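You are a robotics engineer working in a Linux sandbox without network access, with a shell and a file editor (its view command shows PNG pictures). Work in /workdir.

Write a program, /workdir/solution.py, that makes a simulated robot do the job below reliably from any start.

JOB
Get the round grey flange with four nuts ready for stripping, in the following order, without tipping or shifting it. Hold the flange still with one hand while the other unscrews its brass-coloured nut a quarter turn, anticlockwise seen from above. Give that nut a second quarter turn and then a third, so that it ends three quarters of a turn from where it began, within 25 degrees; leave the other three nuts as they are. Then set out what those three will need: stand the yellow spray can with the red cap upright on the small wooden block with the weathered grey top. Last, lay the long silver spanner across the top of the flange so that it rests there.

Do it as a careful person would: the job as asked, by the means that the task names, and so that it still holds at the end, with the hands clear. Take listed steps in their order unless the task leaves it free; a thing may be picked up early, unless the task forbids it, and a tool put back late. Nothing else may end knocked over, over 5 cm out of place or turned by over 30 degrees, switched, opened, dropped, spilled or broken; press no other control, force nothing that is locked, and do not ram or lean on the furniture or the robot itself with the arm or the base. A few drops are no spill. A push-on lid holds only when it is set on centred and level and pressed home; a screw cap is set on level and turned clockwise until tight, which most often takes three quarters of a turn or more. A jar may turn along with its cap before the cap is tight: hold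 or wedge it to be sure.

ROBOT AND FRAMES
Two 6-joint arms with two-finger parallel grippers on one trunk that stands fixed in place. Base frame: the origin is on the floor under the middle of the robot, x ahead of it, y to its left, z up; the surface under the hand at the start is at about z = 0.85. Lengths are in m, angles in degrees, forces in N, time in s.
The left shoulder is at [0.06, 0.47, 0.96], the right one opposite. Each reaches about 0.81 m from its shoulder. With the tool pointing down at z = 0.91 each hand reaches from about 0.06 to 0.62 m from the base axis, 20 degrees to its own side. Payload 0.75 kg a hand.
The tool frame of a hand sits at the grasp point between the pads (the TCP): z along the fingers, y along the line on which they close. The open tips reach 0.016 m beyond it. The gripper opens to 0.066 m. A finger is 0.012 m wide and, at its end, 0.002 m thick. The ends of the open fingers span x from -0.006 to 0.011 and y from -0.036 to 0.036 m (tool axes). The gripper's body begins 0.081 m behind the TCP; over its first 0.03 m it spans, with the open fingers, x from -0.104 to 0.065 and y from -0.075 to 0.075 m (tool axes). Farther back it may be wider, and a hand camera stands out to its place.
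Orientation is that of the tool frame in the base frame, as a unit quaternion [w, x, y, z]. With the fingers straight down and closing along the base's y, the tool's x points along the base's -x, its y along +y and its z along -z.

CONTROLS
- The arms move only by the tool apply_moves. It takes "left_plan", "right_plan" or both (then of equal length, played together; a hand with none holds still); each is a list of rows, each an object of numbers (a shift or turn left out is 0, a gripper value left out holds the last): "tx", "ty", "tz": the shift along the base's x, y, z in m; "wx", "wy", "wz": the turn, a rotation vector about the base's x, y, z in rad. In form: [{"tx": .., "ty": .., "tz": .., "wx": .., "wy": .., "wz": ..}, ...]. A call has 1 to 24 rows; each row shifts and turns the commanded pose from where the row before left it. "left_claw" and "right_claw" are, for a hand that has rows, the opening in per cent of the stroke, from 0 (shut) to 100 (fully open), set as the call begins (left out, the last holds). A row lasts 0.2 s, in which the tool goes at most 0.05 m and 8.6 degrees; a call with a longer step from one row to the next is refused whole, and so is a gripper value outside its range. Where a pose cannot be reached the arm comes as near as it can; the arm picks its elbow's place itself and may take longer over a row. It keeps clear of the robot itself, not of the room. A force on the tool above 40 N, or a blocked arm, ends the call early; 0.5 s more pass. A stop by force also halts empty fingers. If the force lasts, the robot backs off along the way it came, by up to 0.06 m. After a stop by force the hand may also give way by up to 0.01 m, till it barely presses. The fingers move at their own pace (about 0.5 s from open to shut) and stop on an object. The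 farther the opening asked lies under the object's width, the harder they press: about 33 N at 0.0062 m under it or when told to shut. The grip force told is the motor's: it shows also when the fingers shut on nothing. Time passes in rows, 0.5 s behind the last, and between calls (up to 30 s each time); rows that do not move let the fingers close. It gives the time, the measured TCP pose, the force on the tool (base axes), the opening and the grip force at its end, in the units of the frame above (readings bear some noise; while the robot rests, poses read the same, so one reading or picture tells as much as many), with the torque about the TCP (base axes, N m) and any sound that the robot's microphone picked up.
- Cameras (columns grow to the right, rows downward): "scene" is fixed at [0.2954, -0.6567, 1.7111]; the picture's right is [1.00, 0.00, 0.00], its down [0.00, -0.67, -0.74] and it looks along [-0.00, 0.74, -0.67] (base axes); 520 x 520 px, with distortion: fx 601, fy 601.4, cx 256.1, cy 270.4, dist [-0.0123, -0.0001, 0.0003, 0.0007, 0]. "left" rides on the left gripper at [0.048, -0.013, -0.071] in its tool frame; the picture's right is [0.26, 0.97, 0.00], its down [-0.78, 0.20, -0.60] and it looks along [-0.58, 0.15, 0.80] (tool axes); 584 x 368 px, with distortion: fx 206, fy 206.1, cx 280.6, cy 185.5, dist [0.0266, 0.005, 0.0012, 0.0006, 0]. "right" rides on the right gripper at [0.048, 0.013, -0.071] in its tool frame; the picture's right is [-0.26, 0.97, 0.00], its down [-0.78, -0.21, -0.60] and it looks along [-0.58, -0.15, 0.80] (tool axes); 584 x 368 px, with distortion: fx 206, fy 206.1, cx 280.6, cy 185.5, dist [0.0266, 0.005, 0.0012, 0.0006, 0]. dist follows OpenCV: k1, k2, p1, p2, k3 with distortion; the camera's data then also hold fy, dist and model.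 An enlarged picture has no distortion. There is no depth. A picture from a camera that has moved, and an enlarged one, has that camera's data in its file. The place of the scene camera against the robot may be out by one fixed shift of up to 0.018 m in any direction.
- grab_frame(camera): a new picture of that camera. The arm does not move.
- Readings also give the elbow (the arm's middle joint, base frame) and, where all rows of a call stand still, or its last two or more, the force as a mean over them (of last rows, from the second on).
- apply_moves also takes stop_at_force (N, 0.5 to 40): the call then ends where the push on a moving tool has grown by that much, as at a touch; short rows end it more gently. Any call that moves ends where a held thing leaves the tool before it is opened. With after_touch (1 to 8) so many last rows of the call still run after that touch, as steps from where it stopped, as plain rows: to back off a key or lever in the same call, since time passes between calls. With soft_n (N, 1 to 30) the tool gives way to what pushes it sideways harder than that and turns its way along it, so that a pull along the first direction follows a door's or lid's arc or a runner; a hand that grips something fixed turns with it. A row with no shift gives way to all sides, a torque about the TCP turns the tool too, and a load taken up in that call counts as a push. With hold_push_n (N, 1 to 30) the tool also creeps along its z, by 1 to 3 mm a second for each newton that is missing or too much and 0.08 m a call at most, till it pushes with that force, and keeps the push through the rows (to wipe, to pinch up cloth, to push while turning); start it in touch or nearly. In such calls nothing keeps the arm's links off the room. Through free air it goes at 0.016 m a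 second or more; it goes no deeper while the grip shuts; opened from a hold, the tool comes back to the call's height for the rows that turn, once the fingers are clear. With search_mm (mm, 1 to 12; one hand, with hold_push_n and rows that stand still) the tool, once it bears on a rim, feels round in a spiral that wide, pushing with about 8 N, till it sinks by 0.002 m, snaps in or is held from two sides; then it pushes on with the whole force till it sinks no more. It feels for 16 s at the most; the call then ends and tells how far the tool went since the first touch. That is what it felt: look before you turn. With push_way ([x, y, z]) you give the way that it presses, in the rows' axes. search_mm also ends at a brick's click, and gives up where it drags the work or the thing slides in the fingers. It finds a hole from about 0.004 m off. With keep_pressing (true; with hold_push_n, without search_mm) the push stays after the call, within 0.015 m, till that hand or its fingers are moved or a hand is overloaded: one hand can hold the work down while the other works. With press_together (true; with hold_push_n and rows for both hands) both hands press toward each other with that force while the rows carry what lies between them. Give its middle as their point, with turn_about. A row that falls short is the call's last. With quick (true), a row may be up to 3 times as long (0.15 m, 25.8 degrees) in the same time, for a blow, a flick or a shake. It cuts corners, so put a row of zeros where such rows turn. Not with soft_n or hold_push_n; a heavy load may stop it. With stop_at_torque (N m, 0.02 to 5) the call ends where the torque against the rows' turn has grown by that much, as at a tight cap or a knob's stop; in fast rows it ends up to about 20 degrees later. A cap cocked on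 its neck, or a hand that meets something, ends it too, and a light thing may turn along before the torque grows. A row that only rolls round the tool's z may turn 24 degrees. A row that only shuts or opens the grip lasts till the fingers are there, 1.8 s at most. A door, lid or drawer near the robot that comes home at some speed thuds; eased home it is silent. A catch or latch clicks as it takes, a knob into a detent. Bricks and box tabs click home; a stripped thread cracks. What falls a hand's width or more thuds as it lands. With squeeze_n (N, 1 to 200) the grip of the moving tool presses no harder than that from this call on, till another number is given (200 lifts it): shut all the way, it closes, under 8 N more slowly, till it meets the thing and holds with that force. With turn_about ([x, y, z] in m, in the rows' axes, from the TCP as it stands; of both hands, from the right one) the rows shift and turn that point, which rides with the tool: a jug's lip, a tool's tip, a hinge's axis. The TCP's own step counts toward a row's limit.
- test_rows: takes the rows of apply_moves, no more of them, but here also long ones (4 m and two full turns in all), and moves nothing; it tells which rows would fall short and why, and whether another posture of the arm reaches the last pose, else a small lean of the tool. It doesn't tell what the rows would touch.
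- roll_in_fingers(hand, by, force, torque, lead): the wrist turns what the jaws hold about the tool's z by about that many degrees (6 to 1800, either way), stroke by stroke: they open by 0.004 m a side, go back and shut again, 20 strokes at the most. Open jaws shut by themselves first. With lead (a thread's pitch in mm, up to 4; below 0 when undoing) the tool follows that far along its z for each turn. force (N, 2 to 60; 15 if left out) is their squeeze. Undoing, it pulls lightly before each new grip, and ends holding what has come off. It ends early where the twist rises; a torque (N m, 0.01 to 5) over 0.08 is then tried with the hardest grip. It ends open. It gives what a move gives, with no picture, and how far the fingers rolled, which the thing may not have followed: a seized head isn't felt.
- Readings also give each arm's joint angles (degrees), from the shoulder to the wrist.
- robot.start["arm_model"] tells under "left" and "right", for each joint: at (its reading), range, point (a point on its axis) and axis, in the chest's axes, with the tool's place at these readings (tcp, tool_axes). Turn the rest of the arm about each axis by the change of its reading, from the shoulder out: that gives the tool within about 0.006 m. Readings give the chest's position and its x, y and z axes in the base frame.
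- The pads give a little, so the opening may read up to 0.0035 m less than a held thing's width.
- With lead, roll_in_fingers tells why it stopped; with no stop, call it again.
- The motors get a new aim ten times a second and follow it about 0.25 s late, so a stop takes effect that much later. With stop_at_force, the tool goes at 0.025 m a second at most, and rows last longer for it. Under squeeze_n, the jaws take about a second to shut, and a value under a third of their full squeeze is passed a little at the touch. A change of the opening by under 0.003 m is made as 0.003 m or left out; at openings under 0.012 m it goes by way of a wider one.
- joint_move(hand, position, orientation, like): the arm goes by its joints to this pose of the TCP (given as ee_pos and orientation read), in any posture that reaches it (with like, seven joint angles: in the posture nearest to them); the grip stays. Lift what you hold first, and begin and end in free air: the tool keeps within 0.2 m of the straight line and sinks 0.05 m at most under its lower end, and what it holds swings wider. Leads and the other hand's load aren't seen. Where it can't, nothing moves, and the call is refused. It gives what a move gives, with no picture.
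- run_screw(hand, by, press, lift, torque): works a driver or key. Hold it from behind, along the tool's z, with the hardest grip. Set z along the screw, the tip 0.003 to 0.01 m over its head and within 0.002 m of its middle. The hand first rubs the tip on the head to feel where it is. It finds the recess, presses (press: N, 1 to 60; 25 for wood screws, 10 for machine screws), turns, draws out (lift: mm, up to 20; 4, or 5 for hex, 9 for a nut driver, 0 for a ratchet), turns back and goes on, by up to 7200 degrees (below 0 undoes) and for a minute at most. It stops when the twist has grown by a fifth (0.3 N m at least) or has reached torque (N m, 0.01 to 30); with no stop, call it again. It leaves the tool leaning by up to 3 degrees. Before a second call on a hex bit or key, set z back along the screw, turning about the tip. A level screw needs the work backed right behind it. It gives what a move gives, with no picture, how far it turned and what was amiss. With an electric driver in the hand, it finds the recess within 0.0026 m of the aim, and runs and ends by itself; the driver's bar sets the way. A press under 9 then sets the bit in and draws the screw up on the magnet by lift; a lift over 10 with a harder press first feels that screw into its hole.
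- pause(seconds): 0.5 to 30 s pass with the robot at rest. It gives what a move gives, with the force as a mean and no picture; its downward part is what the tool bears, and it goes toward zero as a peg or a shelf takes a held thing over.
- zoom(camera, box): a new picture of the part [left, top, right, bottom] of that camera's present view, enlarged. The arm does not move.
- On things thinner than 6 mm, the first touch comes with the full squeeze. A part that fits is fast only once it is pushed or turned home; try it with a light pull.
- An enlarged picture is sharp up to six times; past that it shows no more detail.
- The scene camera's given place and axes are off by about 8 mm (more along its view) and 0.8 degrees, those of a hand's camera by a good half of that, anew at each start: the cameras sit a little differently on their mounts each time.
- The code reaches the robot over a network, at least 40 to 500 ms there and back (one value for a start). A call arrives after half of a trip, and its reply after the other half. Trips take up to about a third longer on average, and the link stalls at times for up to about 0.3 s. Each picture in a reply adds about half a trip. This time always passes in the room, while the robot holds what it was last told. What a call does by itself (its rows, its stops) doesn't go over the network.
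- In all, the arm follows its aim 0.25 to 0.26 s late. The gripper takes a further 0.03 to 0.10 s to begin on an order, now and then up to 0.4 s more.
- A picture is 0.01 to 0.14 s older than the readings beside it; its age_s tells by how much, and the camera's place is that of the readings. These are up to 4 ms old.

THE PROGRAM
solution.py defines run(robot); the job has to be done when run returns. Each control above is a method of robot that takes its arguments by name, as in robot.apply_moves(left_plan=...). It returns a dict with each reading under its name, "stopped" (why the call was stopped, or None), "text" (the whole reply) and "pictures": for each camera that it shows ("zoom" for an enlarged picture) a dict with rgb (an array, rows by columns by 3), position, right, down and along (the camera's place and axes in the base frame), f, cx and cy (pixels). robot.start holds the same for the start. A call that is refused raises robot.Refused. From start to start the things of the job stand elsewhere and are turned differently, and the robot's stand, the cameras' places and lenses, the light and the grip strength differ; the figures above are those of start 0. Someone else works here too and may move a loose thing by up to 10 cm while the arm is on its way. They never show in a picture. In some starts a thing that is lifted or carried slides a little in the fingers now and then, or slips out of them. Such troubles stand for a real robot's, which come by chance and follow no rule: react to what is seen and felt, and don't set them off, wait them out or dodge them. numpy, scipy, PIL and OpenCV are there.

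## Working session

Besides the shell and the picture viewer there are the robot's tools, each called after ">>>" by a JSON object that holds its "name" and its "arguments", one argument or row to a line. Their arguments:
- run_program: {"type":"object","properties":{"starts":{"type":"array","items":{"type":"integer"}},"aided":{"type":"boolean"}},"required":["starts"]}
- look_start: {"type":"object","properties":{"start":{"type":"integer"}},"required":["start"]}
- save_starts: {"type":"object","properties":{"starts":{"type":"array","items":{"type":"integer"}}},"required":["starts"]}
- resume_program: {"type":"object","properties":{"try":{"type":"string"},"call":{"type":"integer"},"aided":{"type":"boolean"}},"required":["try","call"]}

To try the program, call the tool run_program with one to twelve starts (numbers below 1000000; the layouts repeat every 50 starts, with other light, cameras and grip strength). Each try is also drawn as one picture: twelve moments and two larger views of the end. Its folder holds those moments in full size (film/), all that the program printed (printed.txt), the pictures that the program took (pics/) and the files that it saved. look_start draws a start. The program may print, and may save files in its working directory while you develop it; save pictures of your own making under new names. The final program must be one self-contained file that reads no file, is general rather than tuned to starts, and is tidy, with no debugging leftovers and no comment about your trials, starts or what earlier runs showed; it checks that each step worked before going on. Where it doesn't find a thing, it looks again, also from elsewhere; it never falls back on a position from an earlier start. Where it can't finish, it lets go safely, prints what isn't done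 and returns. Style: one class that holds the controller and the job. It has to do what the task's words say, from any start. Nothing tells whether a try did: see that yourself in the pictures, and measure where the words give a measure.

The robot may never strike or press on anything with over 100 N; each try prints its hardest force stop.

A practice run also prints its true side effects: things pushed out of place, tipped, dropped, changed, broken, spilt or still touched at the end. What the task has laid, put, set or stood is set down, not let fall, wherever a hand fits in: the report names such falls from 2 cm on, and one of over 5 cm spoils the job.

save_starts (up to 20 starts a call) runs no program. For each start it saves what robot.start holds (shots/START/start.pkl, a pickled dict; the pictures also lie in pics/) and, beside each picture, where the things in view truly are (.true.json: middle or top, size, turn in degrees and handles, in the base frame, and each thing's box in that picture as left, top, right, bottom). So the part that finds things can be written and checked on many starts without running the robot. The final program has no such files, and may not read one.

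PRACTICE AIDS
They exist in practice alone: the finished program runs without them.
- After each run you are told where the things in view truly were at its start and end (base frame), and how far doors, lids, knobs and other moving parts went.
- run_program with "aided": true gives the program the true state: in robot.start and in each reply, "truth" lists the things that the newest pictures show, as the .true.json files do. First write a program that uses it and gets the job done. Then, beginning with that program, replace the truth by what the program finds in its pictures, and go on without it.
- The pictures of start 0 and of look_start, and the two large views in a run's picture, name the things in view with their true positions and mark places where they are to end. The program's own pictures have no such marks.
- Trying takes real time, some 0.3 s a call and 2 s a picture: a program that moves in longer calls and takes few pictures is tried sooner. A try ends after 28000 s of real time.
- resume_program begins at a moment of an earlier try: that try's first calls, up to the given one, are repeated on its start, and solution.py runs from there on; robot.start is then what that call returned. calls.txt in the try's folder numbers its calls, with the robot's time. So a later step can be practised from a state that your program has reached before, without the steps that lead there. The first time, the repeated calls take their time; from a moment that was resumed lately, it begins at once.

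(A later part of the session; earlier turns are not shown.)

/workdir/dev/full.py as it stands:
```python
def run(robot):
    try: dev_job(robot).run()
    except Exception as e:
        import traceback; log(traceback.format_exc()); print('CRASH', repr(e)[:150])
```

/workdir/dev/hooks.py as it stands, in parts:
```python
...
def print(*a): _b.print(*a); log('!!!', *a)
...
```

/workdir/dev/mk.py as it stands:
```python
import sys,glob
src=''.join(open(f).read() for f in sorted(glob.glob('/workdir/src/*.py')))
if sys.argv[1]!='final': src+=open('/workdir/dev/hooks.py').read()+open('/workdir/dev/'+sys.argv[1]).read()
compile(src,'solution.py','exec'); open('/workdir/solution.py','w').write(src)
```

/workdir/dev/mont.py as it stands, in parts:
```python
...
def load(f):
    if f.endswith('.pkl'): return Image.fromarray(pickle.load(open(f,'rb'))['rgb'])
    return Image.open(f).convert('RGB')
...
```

```bash
cd /workdir && sed -n 1020,1460p solution.py
```

```text
# What a hand holds: the thing, its pose in the tool frame, and its pose before it was taken.
Load = namedtuple("Load", "name pose source")


def require(condition, trouble):
    if not condition:
        raise RuntimeError(trouble)


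def in_steps(change, length):
    """A shift and a rotation vector split into equal steps that are short enough for rows."""
    count = int(max(np.linalg.norm(change[:3]) / length, np.degrees(np.linalg.norm(change[3:])) / 6.5)) + 1
    return [change / count] * count


class FlangeJob:
    """Drives the robot through the job. A step that goes wrong raises RuntimeError and is begun afresh."""

    def __init__(self, robot):
        self.robot, self.state = robot, robot.start
        self.start_poses = {hand: self.reading(hand) for hand in HANDS}
        self.aimed_axes = {hand: self.reading(hand)[1] for hand in HANDS}
        self.skew = {hand: np.eye(3) for hand in HANDS}
        self.rise = {hand: 0.0 for hand in HANDS}
        self.flange_seen = {}
        self.camera_error = {camera: np.zeros(3) for camera in (*HANDS, "scene")}
        self.load = {hand: None for hand in HANDS}
        self.layout, self.overviews = {}, []
        self.fallen, self.failed_holds, self.failed_ways, self.missed_grips = set(), [], [], []
        self.pressing, self.pressed_at = False, None
        self.turned, self.corner, self.unseen_stroke = 0.0, None, 0.0

    # Readings and their corrections

    def reading(self, hand):
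        axes = Rotation.from_quat(np.roll(self.state[hand + "_orientation"], -1)).as_matrix()
        return np.array(self.state[hand + "_ee_pos"]), axes

    def skew_at(self, hand, position):
        """The turn from the hand's read axes to its true ones; it goes round with the arm."""
        frame = turn(UP, azimuth(hand, position))
        return frame @ self.skew[hand] @ frame.T

    def as_read(self, hand, pose):
        return pose[0] - self.rise[hand] * UP, self.skew_at(hand, pose[0]).T @ pose[1]

    def as_read_at_flange(self, hand, pose):
        """The same where the layout agrees with the other arm: each finds the flange in a place of its own."""
        return self.as_read(hand, shifted(pose, self.flange_seen[hand][0] - self.layout["flange"][0]))

    def pose(self, hand):
        position, axes = self.reading(hand)
        return position + self.rise[hand] * UP, self.skew_at(hand, position) @ axes

    def opening(self, hand):
        return self.state[hand + "_finger_gap"]

    def level(self, hand, seen, yaw=None):
        """Correct the hand's readings so that the flange it saw stands on the bench, with this yaw if given."""
        tcp = self.pose(hand)[0]
        fix = Rotation.from_rotvec(swing_between(seen[1][:, 2], UP)).as_matrix()
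        if yaw is not None:
            fix = turn(UP, yaw - heading(fix @ seen[1][:, 0])) @ fix
        frame = turn(UP, azimuth(hand, tcp))
        origin = tcp + fix @ (seen[0] - tcp)
        self.skew[hand] = frame.T @ fix @ frame @ self.skew[hand]
        self.rise[hand] += BENCH_Z - origin[2]
        self.flange_seen[hand] = on_bench(origin[0], origin[1], heading(fix @ seen[1][:, 0]))
        return self.flange_seen[hand]

    def shift_layout(self, shift):
        self.layout = {name: shifted(pose, shift) for name, pose in self.layout.items()}
        self.overviews = [dict(view, position=view["position"] + shift) for view in self.overviews]
        self.camera_error["scene"] += shift

    # Moving

    def send(self, hand, steps, **options):
        """Run steps (a shift and a rotation vector each) as rows. Tells whether the robot stopped short."""
        for first in range(0, len(steps), 24):
            batch = steps[first:first + 24]
            for step in batch:
                self.aimed_axes[hand] = Rotation.from_rotvec(step[3:]).as_matrix() @ self.aimed_axes[hand]
            rows = [dict(zip(ROW_KEYS, step.tolist())) for step in batch]
            self.state = self.robot.apply_moves(**{hand + "_plan": rows}, **options)
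            stopped = bool(self.state["stopped"]) or "out of reach" in self.state["text"]
            if stopped:
                self.aimed_axes[hand] = self.reading(hand)[1]
            if self.state["stopped"]:  # that also ends the other hand's push, and it aims at where it has sagged to
                self.pressing, self.aimed_axes[OTHER[hand]] = False, self.reading(OTHER[hand])[1]
            self.check_load(hand)
            if stopped:
                return True
        return False

    def follow(self, hand, poses, stride):
        """Move from where the hand is through poses; the rows get shorter near full stretch."""
        steps, last = [], (self.reading(hand)[0], self.aimed_axes[hand])
        for pose in poses:
            target = self.as_read(hand, pose)
            change = np.r_[target[0] - last[0], rotvec(target[1] @ last[1].T)]
            steps += in_steps(change, min(stride, max(0.008, 0.4 * reach_slack(hand, target))))
            last = target
        return self.send(hand, steps + [STILL])

    def settle(self, hand, pose, level=0.002, upright=0.004, tries=10):
        """Close in on a pose nearby, from above where it lies lower. Tells whether the soft joints got there."""
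        gain, before, resisted, play = 1.0, 0.0, 0.0, 0.04
        for attempt in range(tries + 1):
            error = pose[0] - self.pose(hand)[0]
            askew = np.degrees(np.linalg.norm(rotvec(self.as_read(hand, pose)[1] @ self.aimed_axes[hand].T)))
            there = np.hypot(*error[:2]) < level and abs(error[2]) < upright and askew < 1.5
            bearing_down = error[2] < 0 and self.state[hand + "_force"][2] > 20
            if there or attempt == tries or resisted > play or bearing_down:
                return there
            bounced = error[2] * before < 0 and abs(error[2]) > upright
            gain, before = (0.3 * gain if bounced else min(2 * gain, 1.0)), error[2]
            rise = gain * (error[2] + 0.35 * max(-error[2] - upright, 0))
            self.follow(hand, [shifted(pose, (rise - error[2]) * UP)], 0.012)
            sunk = pose[0][2] - error[2] - self.pose(hand)[0][2]
            resisted = resisted - rise if sunk < 0.002 < -rise else 0.0
            play = 0.04 if rise > 0 else 0.012 if sunk > 0.002 else play  # the joints stick only on turning back

    def lift(self, hand, by, way=UP):
        """Draw the hand away by most of this distance. It aims straight up until the sticking joints follow."""
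        start = self.pose(hand)
        for _ in range(7):
            moved = self.pose(hand)[0] - start[0]
            if moved @ way > 0.7 * by:
                break
            shift = by * way if moved[2] > 0.002 or way is UP else 0.018 * UP
            self.follow(hand, [within_reach(hand, shifted(start, shift), 0.006)], 0.012)

    def travel(self, hand, pose, lowest=0.0):
        """Go to a pose in free air, over the things that are in the way."""
        load = self.load[hand]
        room = dict(without(self.layout, load and load.name), hand=self.pose(OTHER[hand]))
        points = load and place(load.pose, LOAD_POINTS[load.name])
        stride, stops = 0.02 if load else 0.035, 0.0
        while self.follow(hand, route(room, hand, self.pose(hand), pose, self.opening(hand), points, lowest), stride):
            stretched = reach_slack(hand, self.reading(hand)) < 0.025  # there the joints' friction reads as a force
            stride, stops = 0.012, stops + (0.2 if stretched else 1)
            require(stops < 3, f"the {hand} arm was stopped on its way")

    def park(self, hand):
        pose = SHOULDER[hand] + 0.26 * bearing(-20) + 0.20 * UP, tool_axes(-20, 80)
        if np.linalg.norm(pose[0] - self.pose(hand)[0]) > 0.05:
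            self.travel(hand, pose)

    def grip(self, hand, gap):
        """Set the fingers' opening. Tells whether a stop halted them."""
        return self.send(hand, [STILL], **{hand + "_claw": 100 * gap / FULL_GAP})

    def roll(self, hand, degrees):
        """Turn the wrist alone, anticlockwise seen from behind the hand."""
        self.send(hand, in_steps(np.r_[0, 0, 0, -np.radians(degrees) * self.aimed_axes[hand][:, 2]], 1) + [STILL])

    def push_down(self, hand, force, inward=0.0, **options):
        """Sink until the hand bears on something with this force, slanting toward the shoulder if asked."""
        way = -UP - inward * bearing(azimuth(hand, self.pose(hand)[0]))
        for _ in range(6):
            before = self.pose(hand)[0][2]
            self.send(hand, [STILL] * 14, hold_push_n=force, push_way=(way / np.linalg.norm(way)).tolist(), **options)
            if before - self.pose(hand)[0][2] < 0.002:
                break

    # Looking

    def view(self, camera):
        return self.view_of(camera, self.robot.grab_frame(camera=camera)["pictures"][camera])

    def placed(self, camera, picture, taken_at=None):
        """A picture with its camera's place corrected, and carried along if the hand has moved since."""
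        if camera == "scene":
            return dict(picture, position=picture["position"] + self.camera_error[camera])
        then, now = taken_at or self.reading(camera), self.pose(camera)
        position = place(now, local(then, picture["position"]) + self.camera_error[camera])
        axes = {axis: now[1] @ then[1].T @ picture[axis] for axis in ("right", "down", "along")}
        return dict(picture, position=position, **axes)

    def view_of(self, camera, picture):
        """A picture without what the fingers hide in it, or for the scene camera the arms."""
        hulls = {hand: arm_hulls(hand, self.pose(hand), self.opening(hand)) for hand in HANDS}
        hiding = hulls["left"] + hulls["right"] if camera == "scene" else hulls[camera][:2]
        return masked(make_view(self.placed(camera, picture)), hiding, 0.2 if camera == "scene" else 0.7)

    def close_up(self, camera, point, radius):
        """An enlarged picture of what lies within a radius of a point."""
        whole = self.placed(camera, self.robot.start["pictures"][camera], self.start_poses.get(camera))
        height, width = whole["rgb"].shape[:2]
        depth = max((point - whole["position"]) @ whole["along"], 0.03)
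        half = np.clip(radius * whole["f"] / depth, 16, height / 2)
        u, v = np.clip(project(whole, point), half, [width - half, height - half])
        box = [int(u - half), int(v - half), int(u + half), int(v + half)]
        return self.view_of(camera, self.robot.zoom(camera=camera, box=box)["pictures"]["zoom"])

    def calibrate(self, hand, view):
        """Find the camera's true place on the hand from where the open fingers show."""
        pose, gap = self.pose(hand), self.opening(hand)
        bare = dict(view, clear=np.ones_like(view["clear"]))
        guesses = [shifted(pose, pose[1] @ [x, y, 0]) for x, y in product((-0.004, 0.004), repeat=2)]
        seen, support = fit_any(bare, lambda eye: fingers_outline(gap), guesses, [0.006] * 3 + [0.02] * 3, 0.005)
        if support > 0.7:
            self.camera_error[hand] = self.camera_error[hand] - local(pose, seen[0])
        return support > 0.7

    def look_from(self, hand, point, back, height, pitch):
        """Bring a hand's camera to bear on a point of the bench."""
        yaw = azimuth(hand, point)
        back = min(back, level_distance(point, SHOULDER[hand]) - 0.2)
        pose = on_bench(*point[:2])[0] - back * bearing(yaw) + height * UP, tool_axes(yaw, pitch)
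        while hand_clearance(self.layout, hand, within_reach(hand, pose, 0.04), FULL_GAP) < 0.04 and pose[0][2] < 1.2:
            pose = shifted(pose, 0.02 * UP)
        self.travel(hand, within_reach(hand, pose, 0.04))

    def survey(self, *names):
        """Find things in the scene camera's picture. Returns the names of those that don't show."""
        view, missing = self.view("scene"), []
        for name in names:
            seen = seek(view, self.layout, name, (0.45, 0.0), 0.62, 0.8)
            if seen is None:
                missing.append(name)
                continue
            if name == "flange":
                near = self.close_up("scene", place(seen, [0, 0, 0.02]), 0.11)
                seen = fit(near, flange_outline, seen, [0.03, 0.03, 0.03, 0.8, 0.8, 0.01], 0.003)[0]
                seen = face_brass(near, seen)[0]
                seen = through_nut(seen, fit_nut(near, seen))
                self.camera_error["scene"][2] += BENCH_Z - seen[0][2]
                view = dict(view, position=view["position"] + (BENCH_Z - seen[0][2]) * UP)
            self.layout[name] = at_rest(name, seen)
        self.overviews.append(view)
        return missing

    def find(self, *names):
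        """Find things with the scene camera, else with the arms out of its way, else from the hands."""
        missing = self.survey(*names)
        if missing:
            for hand in HANDS:
                self.park(hand)
            self.scout(*self.survey(*missing))

    def scout(self, *missing):
        """Search the bench for things with the hands' cameras."""
        for hand, y in (("left", 0.35), ("left", 0.05), ("right", -0.35), ("right", -0.05)):
            if missing:
                self.look_from(hand, np.array([0.45, y]), 0.15, 0.30, 70)
                missing = [name for name in missing if not self.sight(hand, name, (0.45, y), 0.35)]
                self.park(hand)
        require(set(missing) <= {"beam"}, f"cannot find the {' or the '.join(missing)}")

    def sight(self, camera, name, near=None, reach=0.14):
        """Look for a thing near a point, or near its last place, and enter it in the layout. Tells whether it shows."""
        near = self.layout[name][0] if near is None else near
        view = self.close_up(camera, near + TOP[name] / 2 * UP, 0.18) if camera == "scene" else self.view(camera)
        seen = seek(view, self.layout, name, near, reach, 0.8 if camera == "scene" else 2)
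        if seen is not None:
            self.layout[name] = at_rest(name, face_brass(view, seen)[0] if name == "flange" else seen)
        return seen is not None

    def sight_flange(self, hand, slant):
        """The flange and its brass nut as a hand sees them, near where the layout has them."""
        view, known = self.view(hand), self.layout["flange"]
        seen = locate_flange(view, known, 0.09, slant)
        require(seen is not None, "the flange is not where it was")
        faced, clearness = face_brass(view, seen)
        if clearness < 0.3:
            faced = seen[0], seen[1] @ turn(UP, yaw_of(known) - yaw_of(seen))
        require(abs(wrap(yaw_of(faced) - yaw_of(known))) < 20, "the flange has been turned")
        nut = fit_nut(self.close_up(hand, place(faced, [BOLT_R, 0, BRASS_TOP]), 0.03), faced)
        return through_nut(faced, nut), nut

    def take_bearings(self, hand):
        """Bring a hand's readings and the layout into agreement by a look at the flange."""
        known = self.layout["flange"]
        shift = self.level(hand, self.sight_flange(hand, 4)[0], yaw_of(known))[0] - known[0]
        self.shift_layout(shift)
        require(np.linalg.norm(shift) < 0.055, "the cameras disagree on where the flange is")

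    def level_on_flange(self, hand, reach=0.03):
        """The same without the yaw, for where little of the flange may show. Tells whether it did."""
        known = self.layout["flange"]
        seen = locate_flange(self.view(hand), known, reach, 2)
        if seen is not None:
            self.shift_layout(self.level(hand, seen)[0] - known[0])
        return seen is not None

    # The nut

    def plan_hands(self):
        """Plan both hands' places on the flange; the can is set aside if it leaves the right arm no way."""
        def room_by_can(hold):
            pressing = compose(self.layout["flange"], hold.pose)
            return hand_clearance(dict(can=self.layout["can"]), "right", pressing, hold.gap)

        free = plan_hold(without(self.layout, "can"), self.as_read_at_flange, self.failed_holds)
        if room_by_can(free) < 0.05:
            self.look_at_can()
        if room_by_can(free) > 0.025:
            return free
        cramped = plan_hold(self.layout, self.as_read_at_flange, self.failed_holds)
        if cramped.cost < free.cost + 0.3 and room_by_can(cramped) > 0.022:
            return cramped
        self.set_can_aside(spots_aside(self.layout, free))
        return free

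    def hold_flange(self, hold):
        """Press the right hand's fingertips on the flange."""
        def target(height):
            return shifted(compose(self.layout["flange"], hold.pose), height * UP)

        self.grip("right", hold.gap)
        self.travel("right", within_reach("right", target(0.065), 0.008))
        self.settle("right", target(0.05), 0.004, 0.008, 4)
        require(self.level_on_flange("right"), "the flange is not under the right hand")
        if hold.cost > 0.6:
            hold = plan_hold(self.layout, self.as_read_at_flange, self.failed_holds, like=hold)
        self.settle("right", target(0.025), 0.004, 0.008, 4)
        self.level_on_flange("right")
        self.settle("right", target(0.012), 0.002, 0.007, 6)
        self.press_flange(target(0))

    def press_flange(self, pose):
        """Bear down on the flange with the right hand at this pose, more lightly where the arm is at full stretch."""
        def short(depth):
            return max(0.003 - reach_slack("right", self.as_read("right", shifted(pose, -depth * UP))), 0)

        force, depth = (TOUCH_FORCE, PRESS_DEPTH / 2) if short(PRESS_DEPTH) else (HOLD_FORCE, PRESS_DEPTH)
        inward = short(depth) / (depth + self.pose("right")[0][2] - pose[0][2])
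        self.push_down("right", force, inward, keep_pressing=True)
        tips = local(self.layout["flange"], place(self.pose("right"), finger_tips(self.opening("right"))))
        x, y, z = tips[tips[:, 2].argmin()]
        on_top = abs(z - FLANGE_H) < 0.006 and np.hypot(x, y) < FLANGE_R + 0.005
        require(on_top and level_distance(self.pose("right")[0], pose[0]) < 0.015, "the right hand missed the flange")
        self.pressing, self.pressed_at = True, (self.pose("right")[0], pose[1])

    def press_again(self):
        pose = self.pose("right")[0], self.pressed_at[1]
        self.follow("right", [pose], 0.012)
        self.press_flange(pose)

    def count_turn(self, nut):
        """Add up the nut's turn from where its corners point; they repeat every 60 degrees."""
        pose, support = nut
        require(support > 0.55, "the brass nut does not show clearly")
        corner = yaw_of(pose) - yaw_of(self.layout["flange"])
        if self.corner is not None:
            self.turned += self.unseen_stroke / 2 + wrap(corner - self.corner - self.unseen_stroke / 2, 60)
        self.corner, self.unseen_stroke = corner, 0.0

    def check_nut_from_above(self):
        seen, (nut, support) = self.sight_flange("left", 2)
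        self.layout["flange"] = self.level("left", seen, yaw_of(self.layout["flange"]))
        self.count_turn((compose(self.layout["flange"], relative(seen, nut)), support))

    def check_nut_between_fingers(self):
        """Measure the nut from close by. Tells whether it showed well enough."""
        flange = self.layout["flange"]
        nut, support = fit_nut(self.close_up("left", place(flange, [BOLT_R, 0, BRASS_TOP]), 0.025), flange)
        if support > 0.7:
            self.layout["flange"] = shifted(flange, (nut[0] - place(flange, [BOLT_R, 0, 0])) * [1, 1, 0])
            self.count_turn((nut, support))
        return support > 0.7

    def stroke(self, hold, most):
        """Take the nut by two flats and turn it by at most this much, within the wrist's free sector."""
        def flats():
            return hold.yaw + (self.corner + yaw_of(self.layout["flange"]) - hold.yaw + 3) % 60 - 3

        def at_nut(yaw):
            return nut_pose(self.layout["flange"], yaw, hold.lean)

        now, yaw = self.pose("left"), flats()
        if np.linalg.norm(now[0] - at_nut(yaw)[0]) > 0.012 or abs(wrap(yaw_of(now) - yaw_of(at_nut(yaw)))) > 10:
            self.rise_off_nut()
            self.settle("left", backed(at_nut(yaw), NUT_HOVER), 0.004, 0.008, 4)
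            self.check_nut_from_above()
            yaw += wrap(flats() - yaw, 60)
            self.settle("left", backed(at_nut(yaw), NUT_HOVER - 0.008), 0.003, 0.009, 4)
            if not self.settle("left", at_nut(yaw), 0.002, 0.0033):
                return self.rise_off_nut()
            self.check_nut_between_fingers()
        if not self.settle("left", at_nut(yaw), 0.0025, 0.0033):
            return self.rise_off_nut()
        if not self.pressing:
            self.press_again()
        self.grip("left", 0.0)
        if self.pressing and abs(self.opening("left") - NUT_FLATS) < 0.0035:
            self.unseen_stroke = min(most, LONGEST_STROKE, hold.yaw + STROKE_ROOM - 3 - yaw)
            self.roll("left", self.unseen_stroke)
        self.grip("left", NUT_GAP)
        if not self.check_nut_between_fingers():
            self.rise_off_nut()
            self.check_nut_from_above()

    def rise_off_nut(self):
        now = self.pose("left")
        missing = BENCH_Z + STUD_TOP + TIP_Z + 0.014 - now[0][2]
        if missing > 0:
            self.lift("left", missing + 0.003, -now[1][:, 2])

    def turn_nut(self):
        self.find(*THINGS)
        self.park("right")
        self.look_from("left", self.layout["flange"][0], 0.07, 0.17, 78)
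        self.survey(*THINGS)
        self.take_bearings("left")
        self.park("left")
        self.look_from("right", self.layout["flange"][0], 0.13, 0.17, 60)
        self.take_bearings("right")
        self.survey("can", "block")
        hold = self.plan_hands()
        try:
            self.hold_flange(hold)
            self.unscrew(hold)
        except RuntimeError:
            self.failed_holds.append(hold)
            raise

    def unscrew(self, hold):
        """Give the nut its three quarter turns while the right hand holds the flange."""
        self.grip("left", NUT_GAP)
        above = backed(nut_pose(self.layout["flange"], hold.yaw + STROKE_ROOM / 3, hold.lean), 0.10)
        self.travel("left", within_reach("left", above))
        self.check_nut_from_above()
        for goal in (90, 180, 270):
            for _ in range(12):
                if self.turned > goal - 4:
                    break
                slipped = np.linalg.norm(self.pose("right")[0] - self.pressed_at[0])
                require(slipped < 0.008, "the right hand has lost its hold")
                self.stroke(hold, goal - self.turned)
            require(abs(self.turned - goal) < 12 or goal < min(self.turned, 270), "the nut does not follow the fingers")
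        self.rise_off_nut()
        self.settle("left", within_reach("left", above), 0.01, 0.02, 3)
        self.check_nut_from_above()
        require(abs(self.turned - 270) < 15, "the nut is not at three quarters of a turn")

    # Carrying
```

```bash
cd /workdir && sed -n 1460,1741p solution.py; cat dev/hooks.py
```

```text
    def take(self, hand, name, pose):
        """Shut the fingers on a thing that has this pose."""
        if self.grip(hand, 0.0):  # the stop has eased the push that jammed the fingers on the bench
            self.grip(hand, 0.0)
        self.load[hand] = Load(name, relative(self.pose(hand), pose), pose)
        self.check_load(hand)

    def check_load(self, hand):
        """What the fingers have lost has to be taken and set down anew, wherever it fell."""
        load = self.load[hand]
        if load and not HELD_GAPS[load.name][0] < self.opening(hand) < HELD_GAPS[load.name][1]:
            self.fallen.add(load.name)
            self.let_go(hand)
            raise RuntimeError(f"the {load.name} is not between the fingers")

    def carried(self, hand):
        return compose(self.pose(hand), self.load[hand].pose)

    def bringing(self, hand, pose):
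        """The hand's pose that gives what it holds this pose."""
        return compose(pose, inverse(self.load[hand].pose))

    def let_go(self, hand):
        """Open the fingers and draw them clear."""
        name = self.load[hand].name
        self.layout[name] = at_rest(name, self.carried(hand))
        self.load[hand] = None
        self.grip(hand, RELEASE_GAP[name])
        self.lift(hand, 0.09, -self.pose(hand)[1][:, 2])

    def put_down(self, hand):
        """Lower what the hand holds until it is borne, and let go."""
        self.push_down(hand, TOUCH_FORCE)
        self.fallen.discard(self.load[hand].name)
        self.let_go(hand)

    def put_back(self, hand):
        """Return what the hand holds to where it came from."""
        above = self.bringing(hand, shifted(self.load[hand].source, 0.025 * UP))
        self.lift(hand, 0.03)
        self.travel(hand, above)
        self.settle(hand, above, 0.004, 0.01, 3)
        self.put_down(hand)

    # The can

    def look_at_can(self):
        self.look_from("right", self.layout["can"][0], 0.09, self.layout["can"][0][2] - BENCH_Z + 0.30, 70)
        require(self.sight("right", "can"), "the can is not where it was")

    def pick_can(self, destination):
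        """Take the can by its cap, steeply but so that the arm reaches the destination too."""
        self.grip("right", FULL_GAP)
        self.look_at_can()
        feet = self.layout["can"][0], destination + 0.03 * UP
        pitch = next((pitch for pitch in (55, 45, 35)
                      if all(reach_slack("right", cap_pose(foot, pitch)) > 0.085 for foot in feet)), 25)
        self.travel("right", backed(cap_pose(feet[0], pitch), 0.085))
        self.settle("right", backed(cap_pose(feet[0], pitch), 0.07), 0.004, 0.008, 4)
        seen = locate_can(self.view("right"), self.layout["can"], 0.03, 2)
        require(seen is not None, "the can is not before the fingers")
        foot = place(seen, [0, 0, CAP_GRIP_Z]) - CAP_GRIP_Z * UP
        for back in (0.05, 0.0):
            there = self.settle("right", backed(cap_pose(foot, pitch), back), 0.003, 0.006, 6)
        require(there, "the right hand does not get round the can's cap")
        self.take("right", "can", (foot, turn(UP, azimuth("right", foot))))

    def carry_can(self, foot):
        """Lift the can and bring its foot over a point, upright."""
        pose = self.bringing("right", (foot + CAN_HOVER * UP, turn(UP, azimuth("right", foot))))
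        require(reach_slack("right", pose) > 0.01, "the can's place is out of reach")
        self.lift("right", max(pose[0][2] - self.pose("right")[0][2], 0.001))
        self.travel("right", pose)
        self.settle("right", pose, 0.008, 0.012, 3)

    def bare_spot(self, spots):
        """The first of these spots where the right hand's camera shows bare bench."""
        for aim in spots[::len(spots) // 4 + 1]:
            self.look_from("right", aim, 0.09, 0.30, 70)
            self.overviews.append(self.view("right"))
            for spot in spots:
                if bareness(self.layout, self.overviews, spot + CAN_FOOTING).mean() > 0.92:
                    return spot
        raise RuntimeError("there is no place to set the can aside")

    def set_can_aside(self, spots):
        spot = self.bare_spot(spots)
        self.pick_can(spot)
        self.carry_can(spot)
        self.put_down("right")
        self.look_at_can()

    def sight_can_over_block(self, touching):
        """The carried can as the scene camera sees it, and the level way from its foot to the middle of the block.

        That camera is poor at depth, so the can is slid along the line of sight to the height that it must have.
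        """
        hanging = shifted((self.pose("right")[0], np.eye(3)), -CAP_GRIP_Z * UP)
        view = self.close_up("scene", hanging[0] + 0.08 * UP, 0.17)
        can = locate_can(view, hanging, 0.05, 3)
        require(can is not None, "the carried can does not show")
        self.layout["can"] = can
        block = seek(view, self.layout, "block", self.layout["block"][0], 0.14, 0.8)
        require(block is not None, "the block does not show")
        self.layout["block"], top = at_rest("block", block), block[0] + BLOCK[2] * UP
        borne = touching and -0.018 < hanging[0][2] - top[2] < 0.036  # the can may have slid down in the fingers
        height = top[2] + CAN_R * np.sin(np.radians(tilt_of(can))) if borne else hanging[0][2]
        ray = can[0] - view["position"]
        can = shifted(can, ray * (height - can[0][2]) / ray[2])
        return can, (top - can[0]) * [1, 1, 0], borne

    def can_is_set(self):
        self.find("can", "block")
        self.sight("scene", "can")
        along, across, height = np.abs(local(self.layout["block"], self.layout["can"][0]))
        return along < 0.04 and across < 0.018 and height > 0.02 and "can" not in self.fallen

    def stand_can(self):
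        if self.can_is_set():
            return
        self.pick_can(self.layout["block"][0] + BLOCK[2] * UP)
        self.carry_can(self.layout["block"][0] + BLOCK[2] * UP)
        allowance = np.zeros(3)  # for how the can strays while it is lowered
        for attempt in range(6):
            can, way, _ = self.sight_can_over_block(False)
            if np.linalg.norm(way) > 0.035:
                self.carry_can(self.carried("right")[0] * [1, 1, 0] + way + (BENCH_Z + BLOCK[2]) * UP)
                continue
            righting = swing_between(can[1][:, 2], UP)
            shift = way + allowance + np.cross(righting, CAP_GRIP_Z * can[1][:, 2])
            self.send("right", in_steps(np.r_[shift, righting], 0.008) + [STILL])
            self.push_down("right", TOUCH_FORCE)
            can, way, borne = self.sight_can_over_block(True)
            along, across, _ = way @ self.layout["block"][1]
            centred = np.hypot(along / 2.5, across) < 0.007 + 0.0012 * attempt
            if borne and centred and tilt_of(can) < 3.5 + 0.3 * attempt:
                break
            allowance += 0.8 * way * borne
            self.lift("right", CAN_HOVER)
        else:
            raise RuntimeError("the can does not get onto the block")
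        self.put_down("right")
        self.withdraw()
        require(self.can_is_set(), "the can is not on the block")

    # The spanner

    def look_at_spanner(self):
        def shows():
            self.look_from("left", self.layout["spanner"][0], 0.06, 0.20, 80)
            return self.sight("left", "spanner")

        self.grip("left", FULL_GAP)
        if not shows():
            self.scout("spanner")
            require(shows(), "the spanner is not where it was")

    def pick_spanner(self, grip):
        """Take the spanner with the hand at this pose in its frame."""
        def target(height):
            return shifted(compose(self.layout["spanner"], grip), height * UP)

        self.travel("left", within_reach("left", target(0.10)))
        for height in (0.09, 0.04):
            self.settle("left", within_reach("left", target(height)), 0.004, 0.01, 3)
            seen, support = refit_spanner(self.view("left"), self.layout["spanner"])
            require(support > 0.66, "the spanner is not under the fingers")
            self.layout["spanner"] = at_rest("spanner", seen)
        self.grip("left", SPANNER_GAP)
        self.settle("left", target(0.015), 0.003, 0.007, 5)
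        if self.layout["spanner"][0][2] > BENCH_Z:
            self.settle("left", target(0), 0.003, 0.004, 5)
        else:
            self.push_down("left", TOUCH_FORCE)
        try:
            require(self.pose("left")[0][2] - target(0)[0][2] < 0.022, "the fingers do not get down beside the spanner")
            self.take("left", "spanner", compose(self.pose("left"), inverse(grip)))
        except RuntimeError:
            self.missed_grips.append(target(0)[0])
            raise

    def drag_spanner_free(self):
        """Take the spanner near one end and slide it away from what it lies against."""
        grip, shift = plan_drag(self.layout, self.overviews + [self.view("left")], self.missed_grips)
        self.pick_spanner(grip)
        self.lift("left", 0.008)
        self.follow("left", [shifted(self.pose("left"), shift)], 0.008)
        self.put_down("left")
        self.look_at_spanner()

    def spanner_on_flange(self):
        along, across, _ = np.abs(local(self.layout["spanner"], self.layout["flange"][0] + FLANGE_H * UP))
        return along < 0.04 and across < 0.022 and abs(self.layout["spanner"][0][2] - BENCH_Z - FLANGE_H) < 0.016

    def spanner_lies_level(self):
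        """Measure the spanner's slope against the flange's top, in one enlarged picture from the hand."""
        view = self.close_up("left", self.layout["spanner"][0], 0.16)
        flange = locate_flange(view, self.layout["flange"], 0.03, 2)
        spread = [0.01, 0.01, 0.01, LEANING, LEANING, 3]
        seen, support, _ = fit(view, spanner_outline, self.layout["spanner"], spread, 0.005)
        return flange is None or support < 0.35 or abs(slope_of(relative(flange, seen))) < 4.5

    def lay_spanner(self):
        self.overviews = []
        self.find("flange", "spanner")
        self.look_from("left", self.layout["flange"][0], 0.07, 0.28, 78)
        if self.level_on_flange("left", 0.06):
            self.overviews.append(self.view("left"))
        self.look_at_spanner()
        if self.spanner_on_flange() and "spanner" not in self.fallen and self.spanner_lies_level():
            return
        grip, across = plan_spanner(self.layout, self.overviews, self.missed_grips, self.failed_ways)
        if hemmed_in(self.layout, grip, self.missed_grips):
            self.drag_spanner_free()
            grip, across = plan_spanner(self.layout, self.overviews, self.missed_grips, self.failed_ways)

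        def target(height):
            return shifted(compose(compose(self.layout["flange"], across), grip), height * UP)

        self.pick_spanner(grip)
        self.lift("left", 0.05)
        self.travel("left", within_reach("left", target(0.055)), BENCH_Z + 0.10)
        require(self.level_on_flange("left"), "the flange is not under the spanner")
        self.settle("left", target(0.035), 0.005, 0.012, 2)
        self.settle("left", target(0.015), 0.003, 0.007, 5)
        self.push_down("left", TOUCH_FORCE)
        if self.pose("left")[0][2] - target(0)[0][2] > 0.009 + 0.005 * len(self.failed_ways):
            self.failed_ways.append(yaw_of(across))
            raise RuntimeError("the spanner does not come down onto the flange")
        self.put_down("left")
        self.look_at_spanner()
        require(self.spanner_on_flange(), "the spanner is not across the flange")
        if not self.spanner_lies_level():
            self.fallen.add("spanner")
            self.failed_ways.append(yaw_of(across))
            raise RuntimeError("the spanner does not lie level on the flange")

    # The job

    def withdraw(self):
        """Put back what is held, free the fingers and park both hands."""
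        for hand in HANDS:
            if self.load[hand]:
                self.put_back(hand)
            if hand == "left" and self.opening(hand) < NUT_GAP - 0.005:
                self.grip(hand, NUT_GAP)
            pose = self.pose(hand)
            if pose[0][2] < BENCH_Z + 0.11 or hand_clearance(self.layout, hand, pose, self.opening(hand)) < 0.02:
                self.lift(hand, *((0.08, -pose[1][:, 2]) if hand == "left" else (0.04, UP)))
            self.park(hand)
            if self.opening(hand) < FULL_GAP - 0.003:
                self.grip(hand, FULL_GAP)

    def attempt(self, step):
        """Run a step, afresh after each trouble, until it has worked. Tells whether it did."""
        for count in range(ATTEMPTS):
            try:
                if count:
                    self.withdraw()
                step()
                return True
            except (RuntimeError, self.robot.Refused) as trouble:
                print(f"Trouble: {trouble}.")
        return False

    def run(self):
        for hand in HANDS:
            self.calibrate(hand, self.view_of(hand, self.robot.start["pictures"][hand]))
        steps = [(self.turn_nut, "turning the brass nut"), (self.stand_can, "standing the can on the block"),
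                 (self.lay_spanner, "laying the spanner across the flange")]
        for index, (step, _) in enumerate(steps):
            done, clear = self.attempt(step), self.attempt(self.withdraw)
            if not (done and clear):
                undone = [what for _, what in steps[index + done:]] + ([] if clear else ["drawing the hands clear"])
                print(f"Not done: {', '.join(undone)}.")
                return
        print(f"Done: the nut is turned by {self.turned:.0f} degrees, the can and the spanner are set out.")


def run(robot):
    FlangeJob(robot).run()


# ---- development hooks
import builtins as _b, pickle as _pk, time as _time
np.set_printoptions(precision=4, suppress=True, linewidth=200)
_LOG = open('log.txt', 'w')
_CALLS = open('calls.pkl', 'wb')
def log(*a): _b.print(*a, file=_LOG, flush=True)
def mm(v, d=1): return '[' + ' '.join(f'{x * 1000:.{d}f}' for x in v) + ']'
def ls(v, d=0): return '[' + ' '.join(f'{x:.{d}f}' for x in v) + ']'
class Proxy:
    def __init__(s, robot): s._r = robot; s.start = robot.start; s.Refused = robot.Refused; s.n = 0; s.job = None; s.truth = {}; s.note(robot.start); s.last = robot.start
    def note(s, r):
        for t in r.get('truth') or []: s.truth[t['name']] = t
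    def __getattr__(s, name):
        def call(**kw):
            r = getattr(s._r, name)(**kw); s.n += 1; s.note(r)
            _pk.dump((s.n, name, kw, {k: v for k, v in r.items() if k not in ('pictures', 'truth')}), _CALLS); _CALLS.flush()
            if 'left_ee_pos' in r and s.job:
                for h in [h for h in HANDS if h + '_plan' in kw] or HANDS:
                    rows = kw.get(h + '_plan', []); d = np.sum([[q[k] for k in ROW_KEYS] for q in rows] + [STILL], axis=0)
                    p = np.array(r[h + '_ee_pos']); R = Rotation.from_quat(np.roll(r[h + '_orientation'], -1)).as_matrix(); o = 'left' if h == 'right' else 'right'
                    log(f"#{s.n} t{r['t']:.0f} {h[0].upper()}{len(rows)}", *[f'{k}={round(v, 1) if isinstance(v, float) else v}' for k, v in kw.items() if not k.endswith(('_plan', '_way'))], mm(p), 'cmd', mm(d[:3]), f'{np.degrees(np.linalg.norm(d[3:])):.0f}d', 'err', mm(p - s.last[h + '_ee_pos'] - d[:3]),
                        'rot', f"{np.degrees(np.linalg.norm(rotvec(R @ s.job.aimed_axes[h].T))):.1f}", 'F', ls(r[h + '_force']), 'gap', round(r[h + '_finger_gap'] * 1000, 1), f"{r[h + '_gripper_force']:.0f}N", 'o', mm([r[o + '_ee_pos'][2]]), f"{r[o + '_force'][2]:.0f}", r['stopped'] or '')
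                extra = [l for l in r['text'].split('\n') if l.strip() and not l.startswith(('left_', 'right_', 't:', 'chest')) and 'joints allow' not in l and not l.startswith('stops so far')]
                if extra: log('   ', ' | '.join(extra)[:400])
                s.last = r
            elif name == 'test_rows': log('test', r['text'][:300])
            return r
        return call
_view_of = FlangeJob.view_of
def view_of(self, camera, picture):
    v = _view_of(self, camera, picture); n = self.robot.n
    _pk.dump(dict({k: x for k, x in v.items() if k not in ('maps', 'clear')}, clear=v['clear'].astype(np.uint8), layout=dict(self.layout), tools={h: self.pose(h) for h in HANDS}, gaps={h: self.opening(h) for h in HANDS}, truth=dict(self.robot.truth)), open(f'v{n:03d}_{camera}.pkl', 'wb'))
    log(f'  v{n:03d}_{camera}')
    return v
FlangeJob.view_of = view_of
def fmt(x):
    if isinstance(x, tuple) and len(x) == 2 and getattr(x[1], 'shape', 0) == (3, 3): return f'({mm(x[0])} yaw {yaw_of(x):.1f} tilt {tilt_of(x):.1f})'
    if isinstance(x, dict): return '{..}' if 'rgb' in x else '{' + ', '.join(f'{k}: {fmt(v)}' for k, v in x.items()) + '}'
    if isinstance(x, (tuple, list)): return '(' + ', '.join(fmt(y) for y in x[:6]) + ')'
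    if isinstance(x, (float, np.floating)): return f'{x:.4g}'
    return str(x)
def trace(owner, name):
    f = owner[name] if isinstance(owner, dict) else getattr(owner, name)
    def g(*a, **k):
        r = f(*a, **k)
        log('  >', name, fmt([x for x in a if isinstance(x, (str, int, float))]), '->', fmt(r))
        if name == 'level': log('     skew', ls(np.degrees(rotvec(a[0].skew[a[1]])), 1), 'rise', mm([a[0].rise[a[1]]]))
        return r
    owner.__setitem__(name, g) if isinstance(owner, dict) else setattr(owner, name, g)
for _n in list(globals()):
    if _n in ('best_fit', 'face_brass', 'fit_nut', 'plan_hold', 'plan_spanner', 'plan_drag', 'hemmed_in'): trace(globals(), _n)
for _n in dir(FlangeJob):
    if _n.startswith(('calibrate', 'settle', 'level', 'sight_can', 'spanner_', 'bare_spot')): trace(FlangeJob, _n)
def dev_job(robot):
    for c in (*HANDS, 'scene'):
        if c not in robot.start.setdefault('pictures', {}): robot.start['pictures'][c] = robot.grab_frame(camera=c)['pictures'][c]
    p = Proxy(robot); job = FlangeJob(p); p.job = job; return job
def print(*a): _b.print(*a); log('!!!', *a)
_count = FlangeJob.count_turn
def count_turn(self, nut):
    _count(self, nut); t = self.robot.truth.get('brass flange nut', {}).get('now')
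    log(f'  = turned {self.turned:.1f} truth', t and round(t - 1080, 1), 'nut in tool', mm(local(self.pose('left'), place(nut[0], [0, 0, BRASS_TOP]))))
FlangeJob.count_turn = count_turn
def announce(name):
    f = getattr(FlangeJob, name)
    def g(*a, **k):
        log('==', name); return f(*a, **k)
    setattr(FlangeJob, name, g)
for _n in ('turn_nut', 'hold_flange', 'press_flange', 'stroke', 'pick_can', 'carry_can', 'put_down', 'put_back', 'set_can_aside', 'stand_can', 'pick_spanner', 'drag_spanner_free', 'let_go', 'lay_spanner', 'withdraw'): announce(_n)
_fit = fit
import sys as _sys
def fit(*a):
    r = _fit(*a)
    if _sys._getframe(1).f_locals.get('self') is not None and _sys._getframe(1).f_code.co_name not in ('<listcomp>', 'calibrate'): log('  > fit', fmt(r), 'moved', mm(r[0][0] - a[2][0]))
    return r
_hold = FlangeJob.hold_flange
def hold_flange(self, hold):
    try: _hold(self, hold)
    finally:
        f = self.layout['flange']; P = self.pose('right'); t = local(f, place(P, np.vstack([finger_corners(s, self.opening('right'))[:4] for s in (1, -1)]))); t = t[t[:, 2].argmin()]
        log('  = hold miss', mm(P[0] - compose(f, hold.pose)[0]), 'tip r', mm([np.hypot(*t[:2]), t[2] - FLANGE_H]), 'slack', mm([reach_slack('right', self.reading('right'))]))
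FlangeJob.hold_flange = hold_flange
_lies = FlangeJob.spanner_lies_level
def spanner_lies_level(self):
    r = _lies(self); log('  = truth', {k: self.robot.truth.get('bench spanner', {}).get(k) for k in ('centre', 'yaw', 'tilt')}); return r
FlangeJob.spanner_lies_level = spanner_lies_level
_slope = slope_of
def slope_of(p):
    r = _slope(p); log(f'  = slope {r:.1f} in', _sys._getframe(1).f_code.co_name, mm(p[0])); return r
```

```bash
cd /workdir && for r in 045_start593 044_start48; do echo $r; ls runs/$r/pics | grep png | tail -22 | tr '\n' ' '; echo; done; sed -n 165,242p runs/045_start593/calls.txt | tr '\n' ';'; echo; cat dev/mont.py; sed -n 1005,1019p solution.py; grep -nE "^(HELD_GAPS|SPANNER_GAP|TOUCH_FORCE|HOLD_FORCE|PRESS_DEPTH|NUT_GAP|WIDE_GAP|ATTEMPTS|RELEASE_GAP|STROKE_ROOM).*" solution.py; grep -nE "HOLD_FORCE|PRESS_DEPTH" solution.py | head -5
```

```text
045_start593
184_right.png 192_zoom.png 197_zoom.png 204_scene.png 205_zoom.png 206_scene.png 207_zoom.png 209_left.png 210_left.png 213_left.png 217_left.png 220_left.png 235_scene.png 236_zoom.png 238_left.png 239_left.png 242_left.png 246_left.png 249_left.png 260_left.png 273_left.png 274_zoom.png 
044_start48
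216_right.png 225_zoom.png 230_zoom.png 236_scene.png 237_zoom.png 238_scene.png 239_zoom.png 241_left.png 242_left.png 245_left.png 249_left.png 252_left.png 267_scene.png 268_zoom.png 270_left.png 271_left.png 274_left.png 278_left.png 281_left.png 293_left.png 305_left.png 306_zoom.png 
165 291.8 s apply_moves;166 291.9 s zoom;167 293.5 s apply_moves;168 297.0 s apply_moves;169 300.4 s apply_moves;170 300.6 s zoom;171 304.6 s apply_moves;172 305.6 s apply_moves;173 306.9 s apply_moves;174 309.2 s apply_moves;175 314.4 s apply_moves;176 314.6 s grab_frame;177 316.0 s zoom;178 316.5 s grab_frame;179 316.9 s zoom;180 326.2 s apply_moves;181 326.4 s grab_frame;182 326.9 s grab_frame;183 327.9 s apply_moves;184 331.2 s apply_moves;185 331.4 s grab_frame;186 336.7 s apply_moves;187 338.0 s apply_moves;188 338.1 s grab_frame;189 340.1 s apply_moves;190 341.3 s apply_moves;191 341.5 s grab_frame;192 342.9 s apply_moves;193 344.1 s apply_moves;194 345.2 s apply_moves;195 348.7 s apply_moves;196 352.1 s apply_moves;197 353.2 s apply_moves;198 355.1 s apply_moves;199 357.2 s apply_moves;200 358.3 s apply_moves;201 359.6 s apply_moves;202 361.9 s apply_moves;203 365.2 s apply_moves;204 367.1 s apply_moves;205 367.3 s grab_frame;206 367.7 s zoom;207 377.1 s apply_moves;208 377.2 s grab_frame;209 377.8 s grab_frame;210 378.8 s apply_moves;211 382.0 s apply_moves;212 382.2 s grab_frame;213 387.4 s apply_moves;214 388.6 s apply_moves;215 388.8 s grab_frame;216 390.6 s apply_moves;217 391.9 s apply_moves;218 392.0 s grab_frame;219 393.4 s apply_moves;220 394.7 s apply_moves;221 395.8 s apply_moves;222 399.2 s apply_moves;223 402.7 s apply_moves;224 403.8 s apply_moves;225 405.6 s apply_moves;226 411.1 s apply_moves;227 412.0 s apply_moves;228 412.1 s grab_frame;229 413.8 s apply_moves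;230 415.1 s apply_moves;231 416.1 s apply_moves;232 419.6 s apply_moves;233 423.1 s apply_moves;234 426.5 s apply_moves;235 428.5 s apply_moves;236 429.8 s apply_moves;237 432.0 s apply_moves;238 433.1 s apply_moves;239 436.4 s apply_moves;240 436.5 s grab_frame;241 439.3 s zoom;242 443.0 s apply_moves;
import sys, pickle, numpy as np
from PIL import Image, ImageDraw
def load(f):
    if f.endswith('.pkl'): return Image.fromarray(pickle.load(open(f,'rb'))['rgb'])
    return Image.open(f).convert('RGB')
def mont(ims,out,cols=3,labels=None,scale=1):
    ims=[Image.fromarray(i) if isinstance(i,np.ndarray) else i for i in ims]
    if scale!=1: ims=[i.resize((int(i.width*scale),int(i.height*scale)),Image.LANCZOS) for i in ims]
    w=max(i.width for i in ims);h=max(i.height for i in ims); rows=-(-len(ims)//cols)
    M=Image.new('RGB',(w*min(cols,len(ims)),h*rows))
    for k,i in enumerate(ims):
        M.paste(i,((k%cols)*w,(k//cols)*h))
        if labels:
            d=ImageDraw.Draw(M); d.rectangle([(k%cols)*w,(k//cols)*h,(k%cols)*w+6*len(str(labels[k]))+6,(k//cols)*h+13],fill=(0,0,0)); d.text(((k%cols)*w+3,(k//cols)*h+1),str(labels[k]),fill=(255,255,0))
    M.save(out)
if __name__=='__main__':
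    out,cols,scale=sys.argv[1],int(sys.argv[2]),float(sys.argv[3]); fs=sys.argv[4:]
    mont([load(f) for f in fs],out,cols,['/'.join(f.split('/')[-3:]).replace('runs/','').replace('pics/','') for f in fs],scale)
                + awkwardness(layout, shifted(compose(spanner, grip), shift), ["spanner"]))

    grips = spanner_grips(layout, (-0.08, 0.08), missed)
    grip = min(grips, key=lambda choice: choice[0] + crowding(beside(choice[1][0][0]), 0.01))[1]
    return grip, min((length * bearing(way) for length in (0.045, 0.065, 0.085) for way in range(0, 360, 30)), key=cost)


# ------------------------------------------------------ the controller and job

ROW_KEYS = ("tx", "ty", "tz", "wx", "wy", "wz")
STILL = np.zeros(6)
OTHER = dict(left="right", right="left")
THINGS = ("flange", "can", "block", "spanner", "beam")
ATTEMPTS, HOLD_FORCE, TOUCH_FORCE, LONGEST_STROKE, CAN_HOVER = 8, 6, 3, 33.0, 0.032
HELD_GAPS, RELEASE_GAP = dict(can=(0.046, 0.059), spanner=(0.009, 0.018)), dict(can=FULL_GAP, spanner=0.032)
809:NUT_GAP, NUT_HOVER, STROKE_ROOM = 0.034, 0.030, 66.0
810:PRESS_DEPTH = 0.03  # how far below a surface the soft arm aims when it presses on it
811:SPANNER_GAP, CAP_GRIP_Z = 0.040, 0.216
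817:WIDE_GAP = 0.062
1018:ATTEMPTS, HOLD_FORCE, TOUCH_FORCE, LONGEST_STROKE, CAN_HOVER = 8, 6, 3, 33.0, 0.032
1019:HELD_GAPS, RELEASE_GAP = dict(can=(0.046, 0.059), spanner=(0.009, 0.018)), dict(can=FULL_GAP, spanner=0.032)
810:PRESS_DEPTH = 0.03  # how far below a surface the soft arm aims when it presses on it
869:        sunk = [shifted(aimed, -share * PRESS_DEPTH * UP) for share in (0.5, 1)]
1018:ATTEMPTS, HOLD_FORCE, TOUCH_FORCE, LONGEST_STROKE, CAN_HOVER = 8, 6, 3, 33.0, 0.032
1348:        force, depth = (TOUCH_FORCE, PRESS_DEPTH / 2) if short(PRESS_DEPTH) else (HOLD_FORCE, PRESS_DEPTH)
```

```bash
cd /workdir && python3 dev/mont.py dev/m.png 3 0.8 runs/045_start593/pics/{217_left,220_left,242_left}.png runs/044_start48/pics/{249_left,252_left,274_left}.png && python3 - <<'E'
import json
for r,ns in (('045_start593',('220_left','242_left','249_left')),('044_start48',('252_left','274_left','281_left'))):
    for n in ns:
        j=json.load(open(f'runs/{r}/pics/{n}.json')); print(r,n,j.get('position'))
E
sed -n 205,250p runs/044_start48/calls.txt | tr '\n' ';'
```

```text
045_start593 220_left [0.2929, 0.384, 0.9718]
045_start593 242_left [0.2195, 0.4255, 1.1097]
045_start593 249_left [0.2955, 0.3794, 0.9722]
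044_start48 252_left [0.3682, 0.3443, 0.9613]
044_start48 274_left [0.2664, 0.3272, 1.1039]
044_start48 281_left [0.3628, 0.3426, 0.9631]
205 303.0 s apply_moves;206 303.1 s grab_frame;207 304.2 s zoom;208 304.6 s grab_frame;209 304.9 s zoom;210 314.7 s apply_moves;211 314.8 s grab_frame;212 314.9 s grab_frame;213 315.8 s apply_moves;214 319.0 s apply_moves;215 319.0 s grab_frame;216 324.2 s apply_moves;217 325.4 s apply_moves;218 325.5 s grab_frame;219 327.2 s apply_moves;220 328.5 s apply_moves;221 328.5 s grab_frame;222 329.6 s apply_moves;223 330.8 s apply_moves;224 331.8 s apply_moves;225 335.2 s apply_moves;226 338.6 s apply_moves;227 339.5 s apply_moves;228 341.3 s apply_moves;229 342.9 s apply_moves;230 343.9 s apply_moves;231 345.1 s apply_moves;232 347.2 s apply_moves;233 352.4 s apply_moves;234 353.4 s apply_moves;235 353.5 s grab_frame;236 353.8 s zoom;237 363.8 s apply_moves;238 363.9 s grab_frame;239 364.0 s grab_frame;240 364.8 s apply_moves;241 368.0 s apply_moves;242 368.1 s grab_frame;243 373.4 s apply_moves;244 374.6 s apply_moves;245 374.6 s grab_frame;246 376.4 s apply_moves;247 377.6 s apply_moves;248 377.6 s grab_frame;249 378.7 s apply_moves;250 379.9 s apply_moves;
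```

View /workdir/dev/m.png

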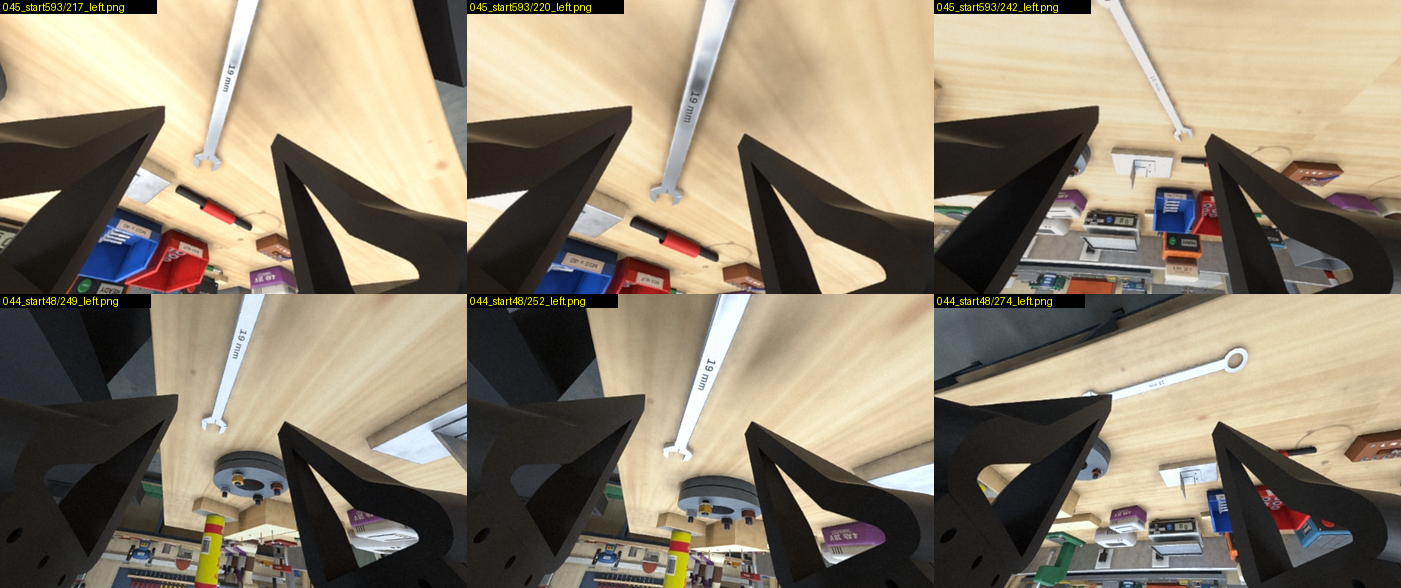

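```bash
cd /workdir && diff -r src dev/src_final2 && python3 dev/mk.py full.py
```

```text
(no output)
```

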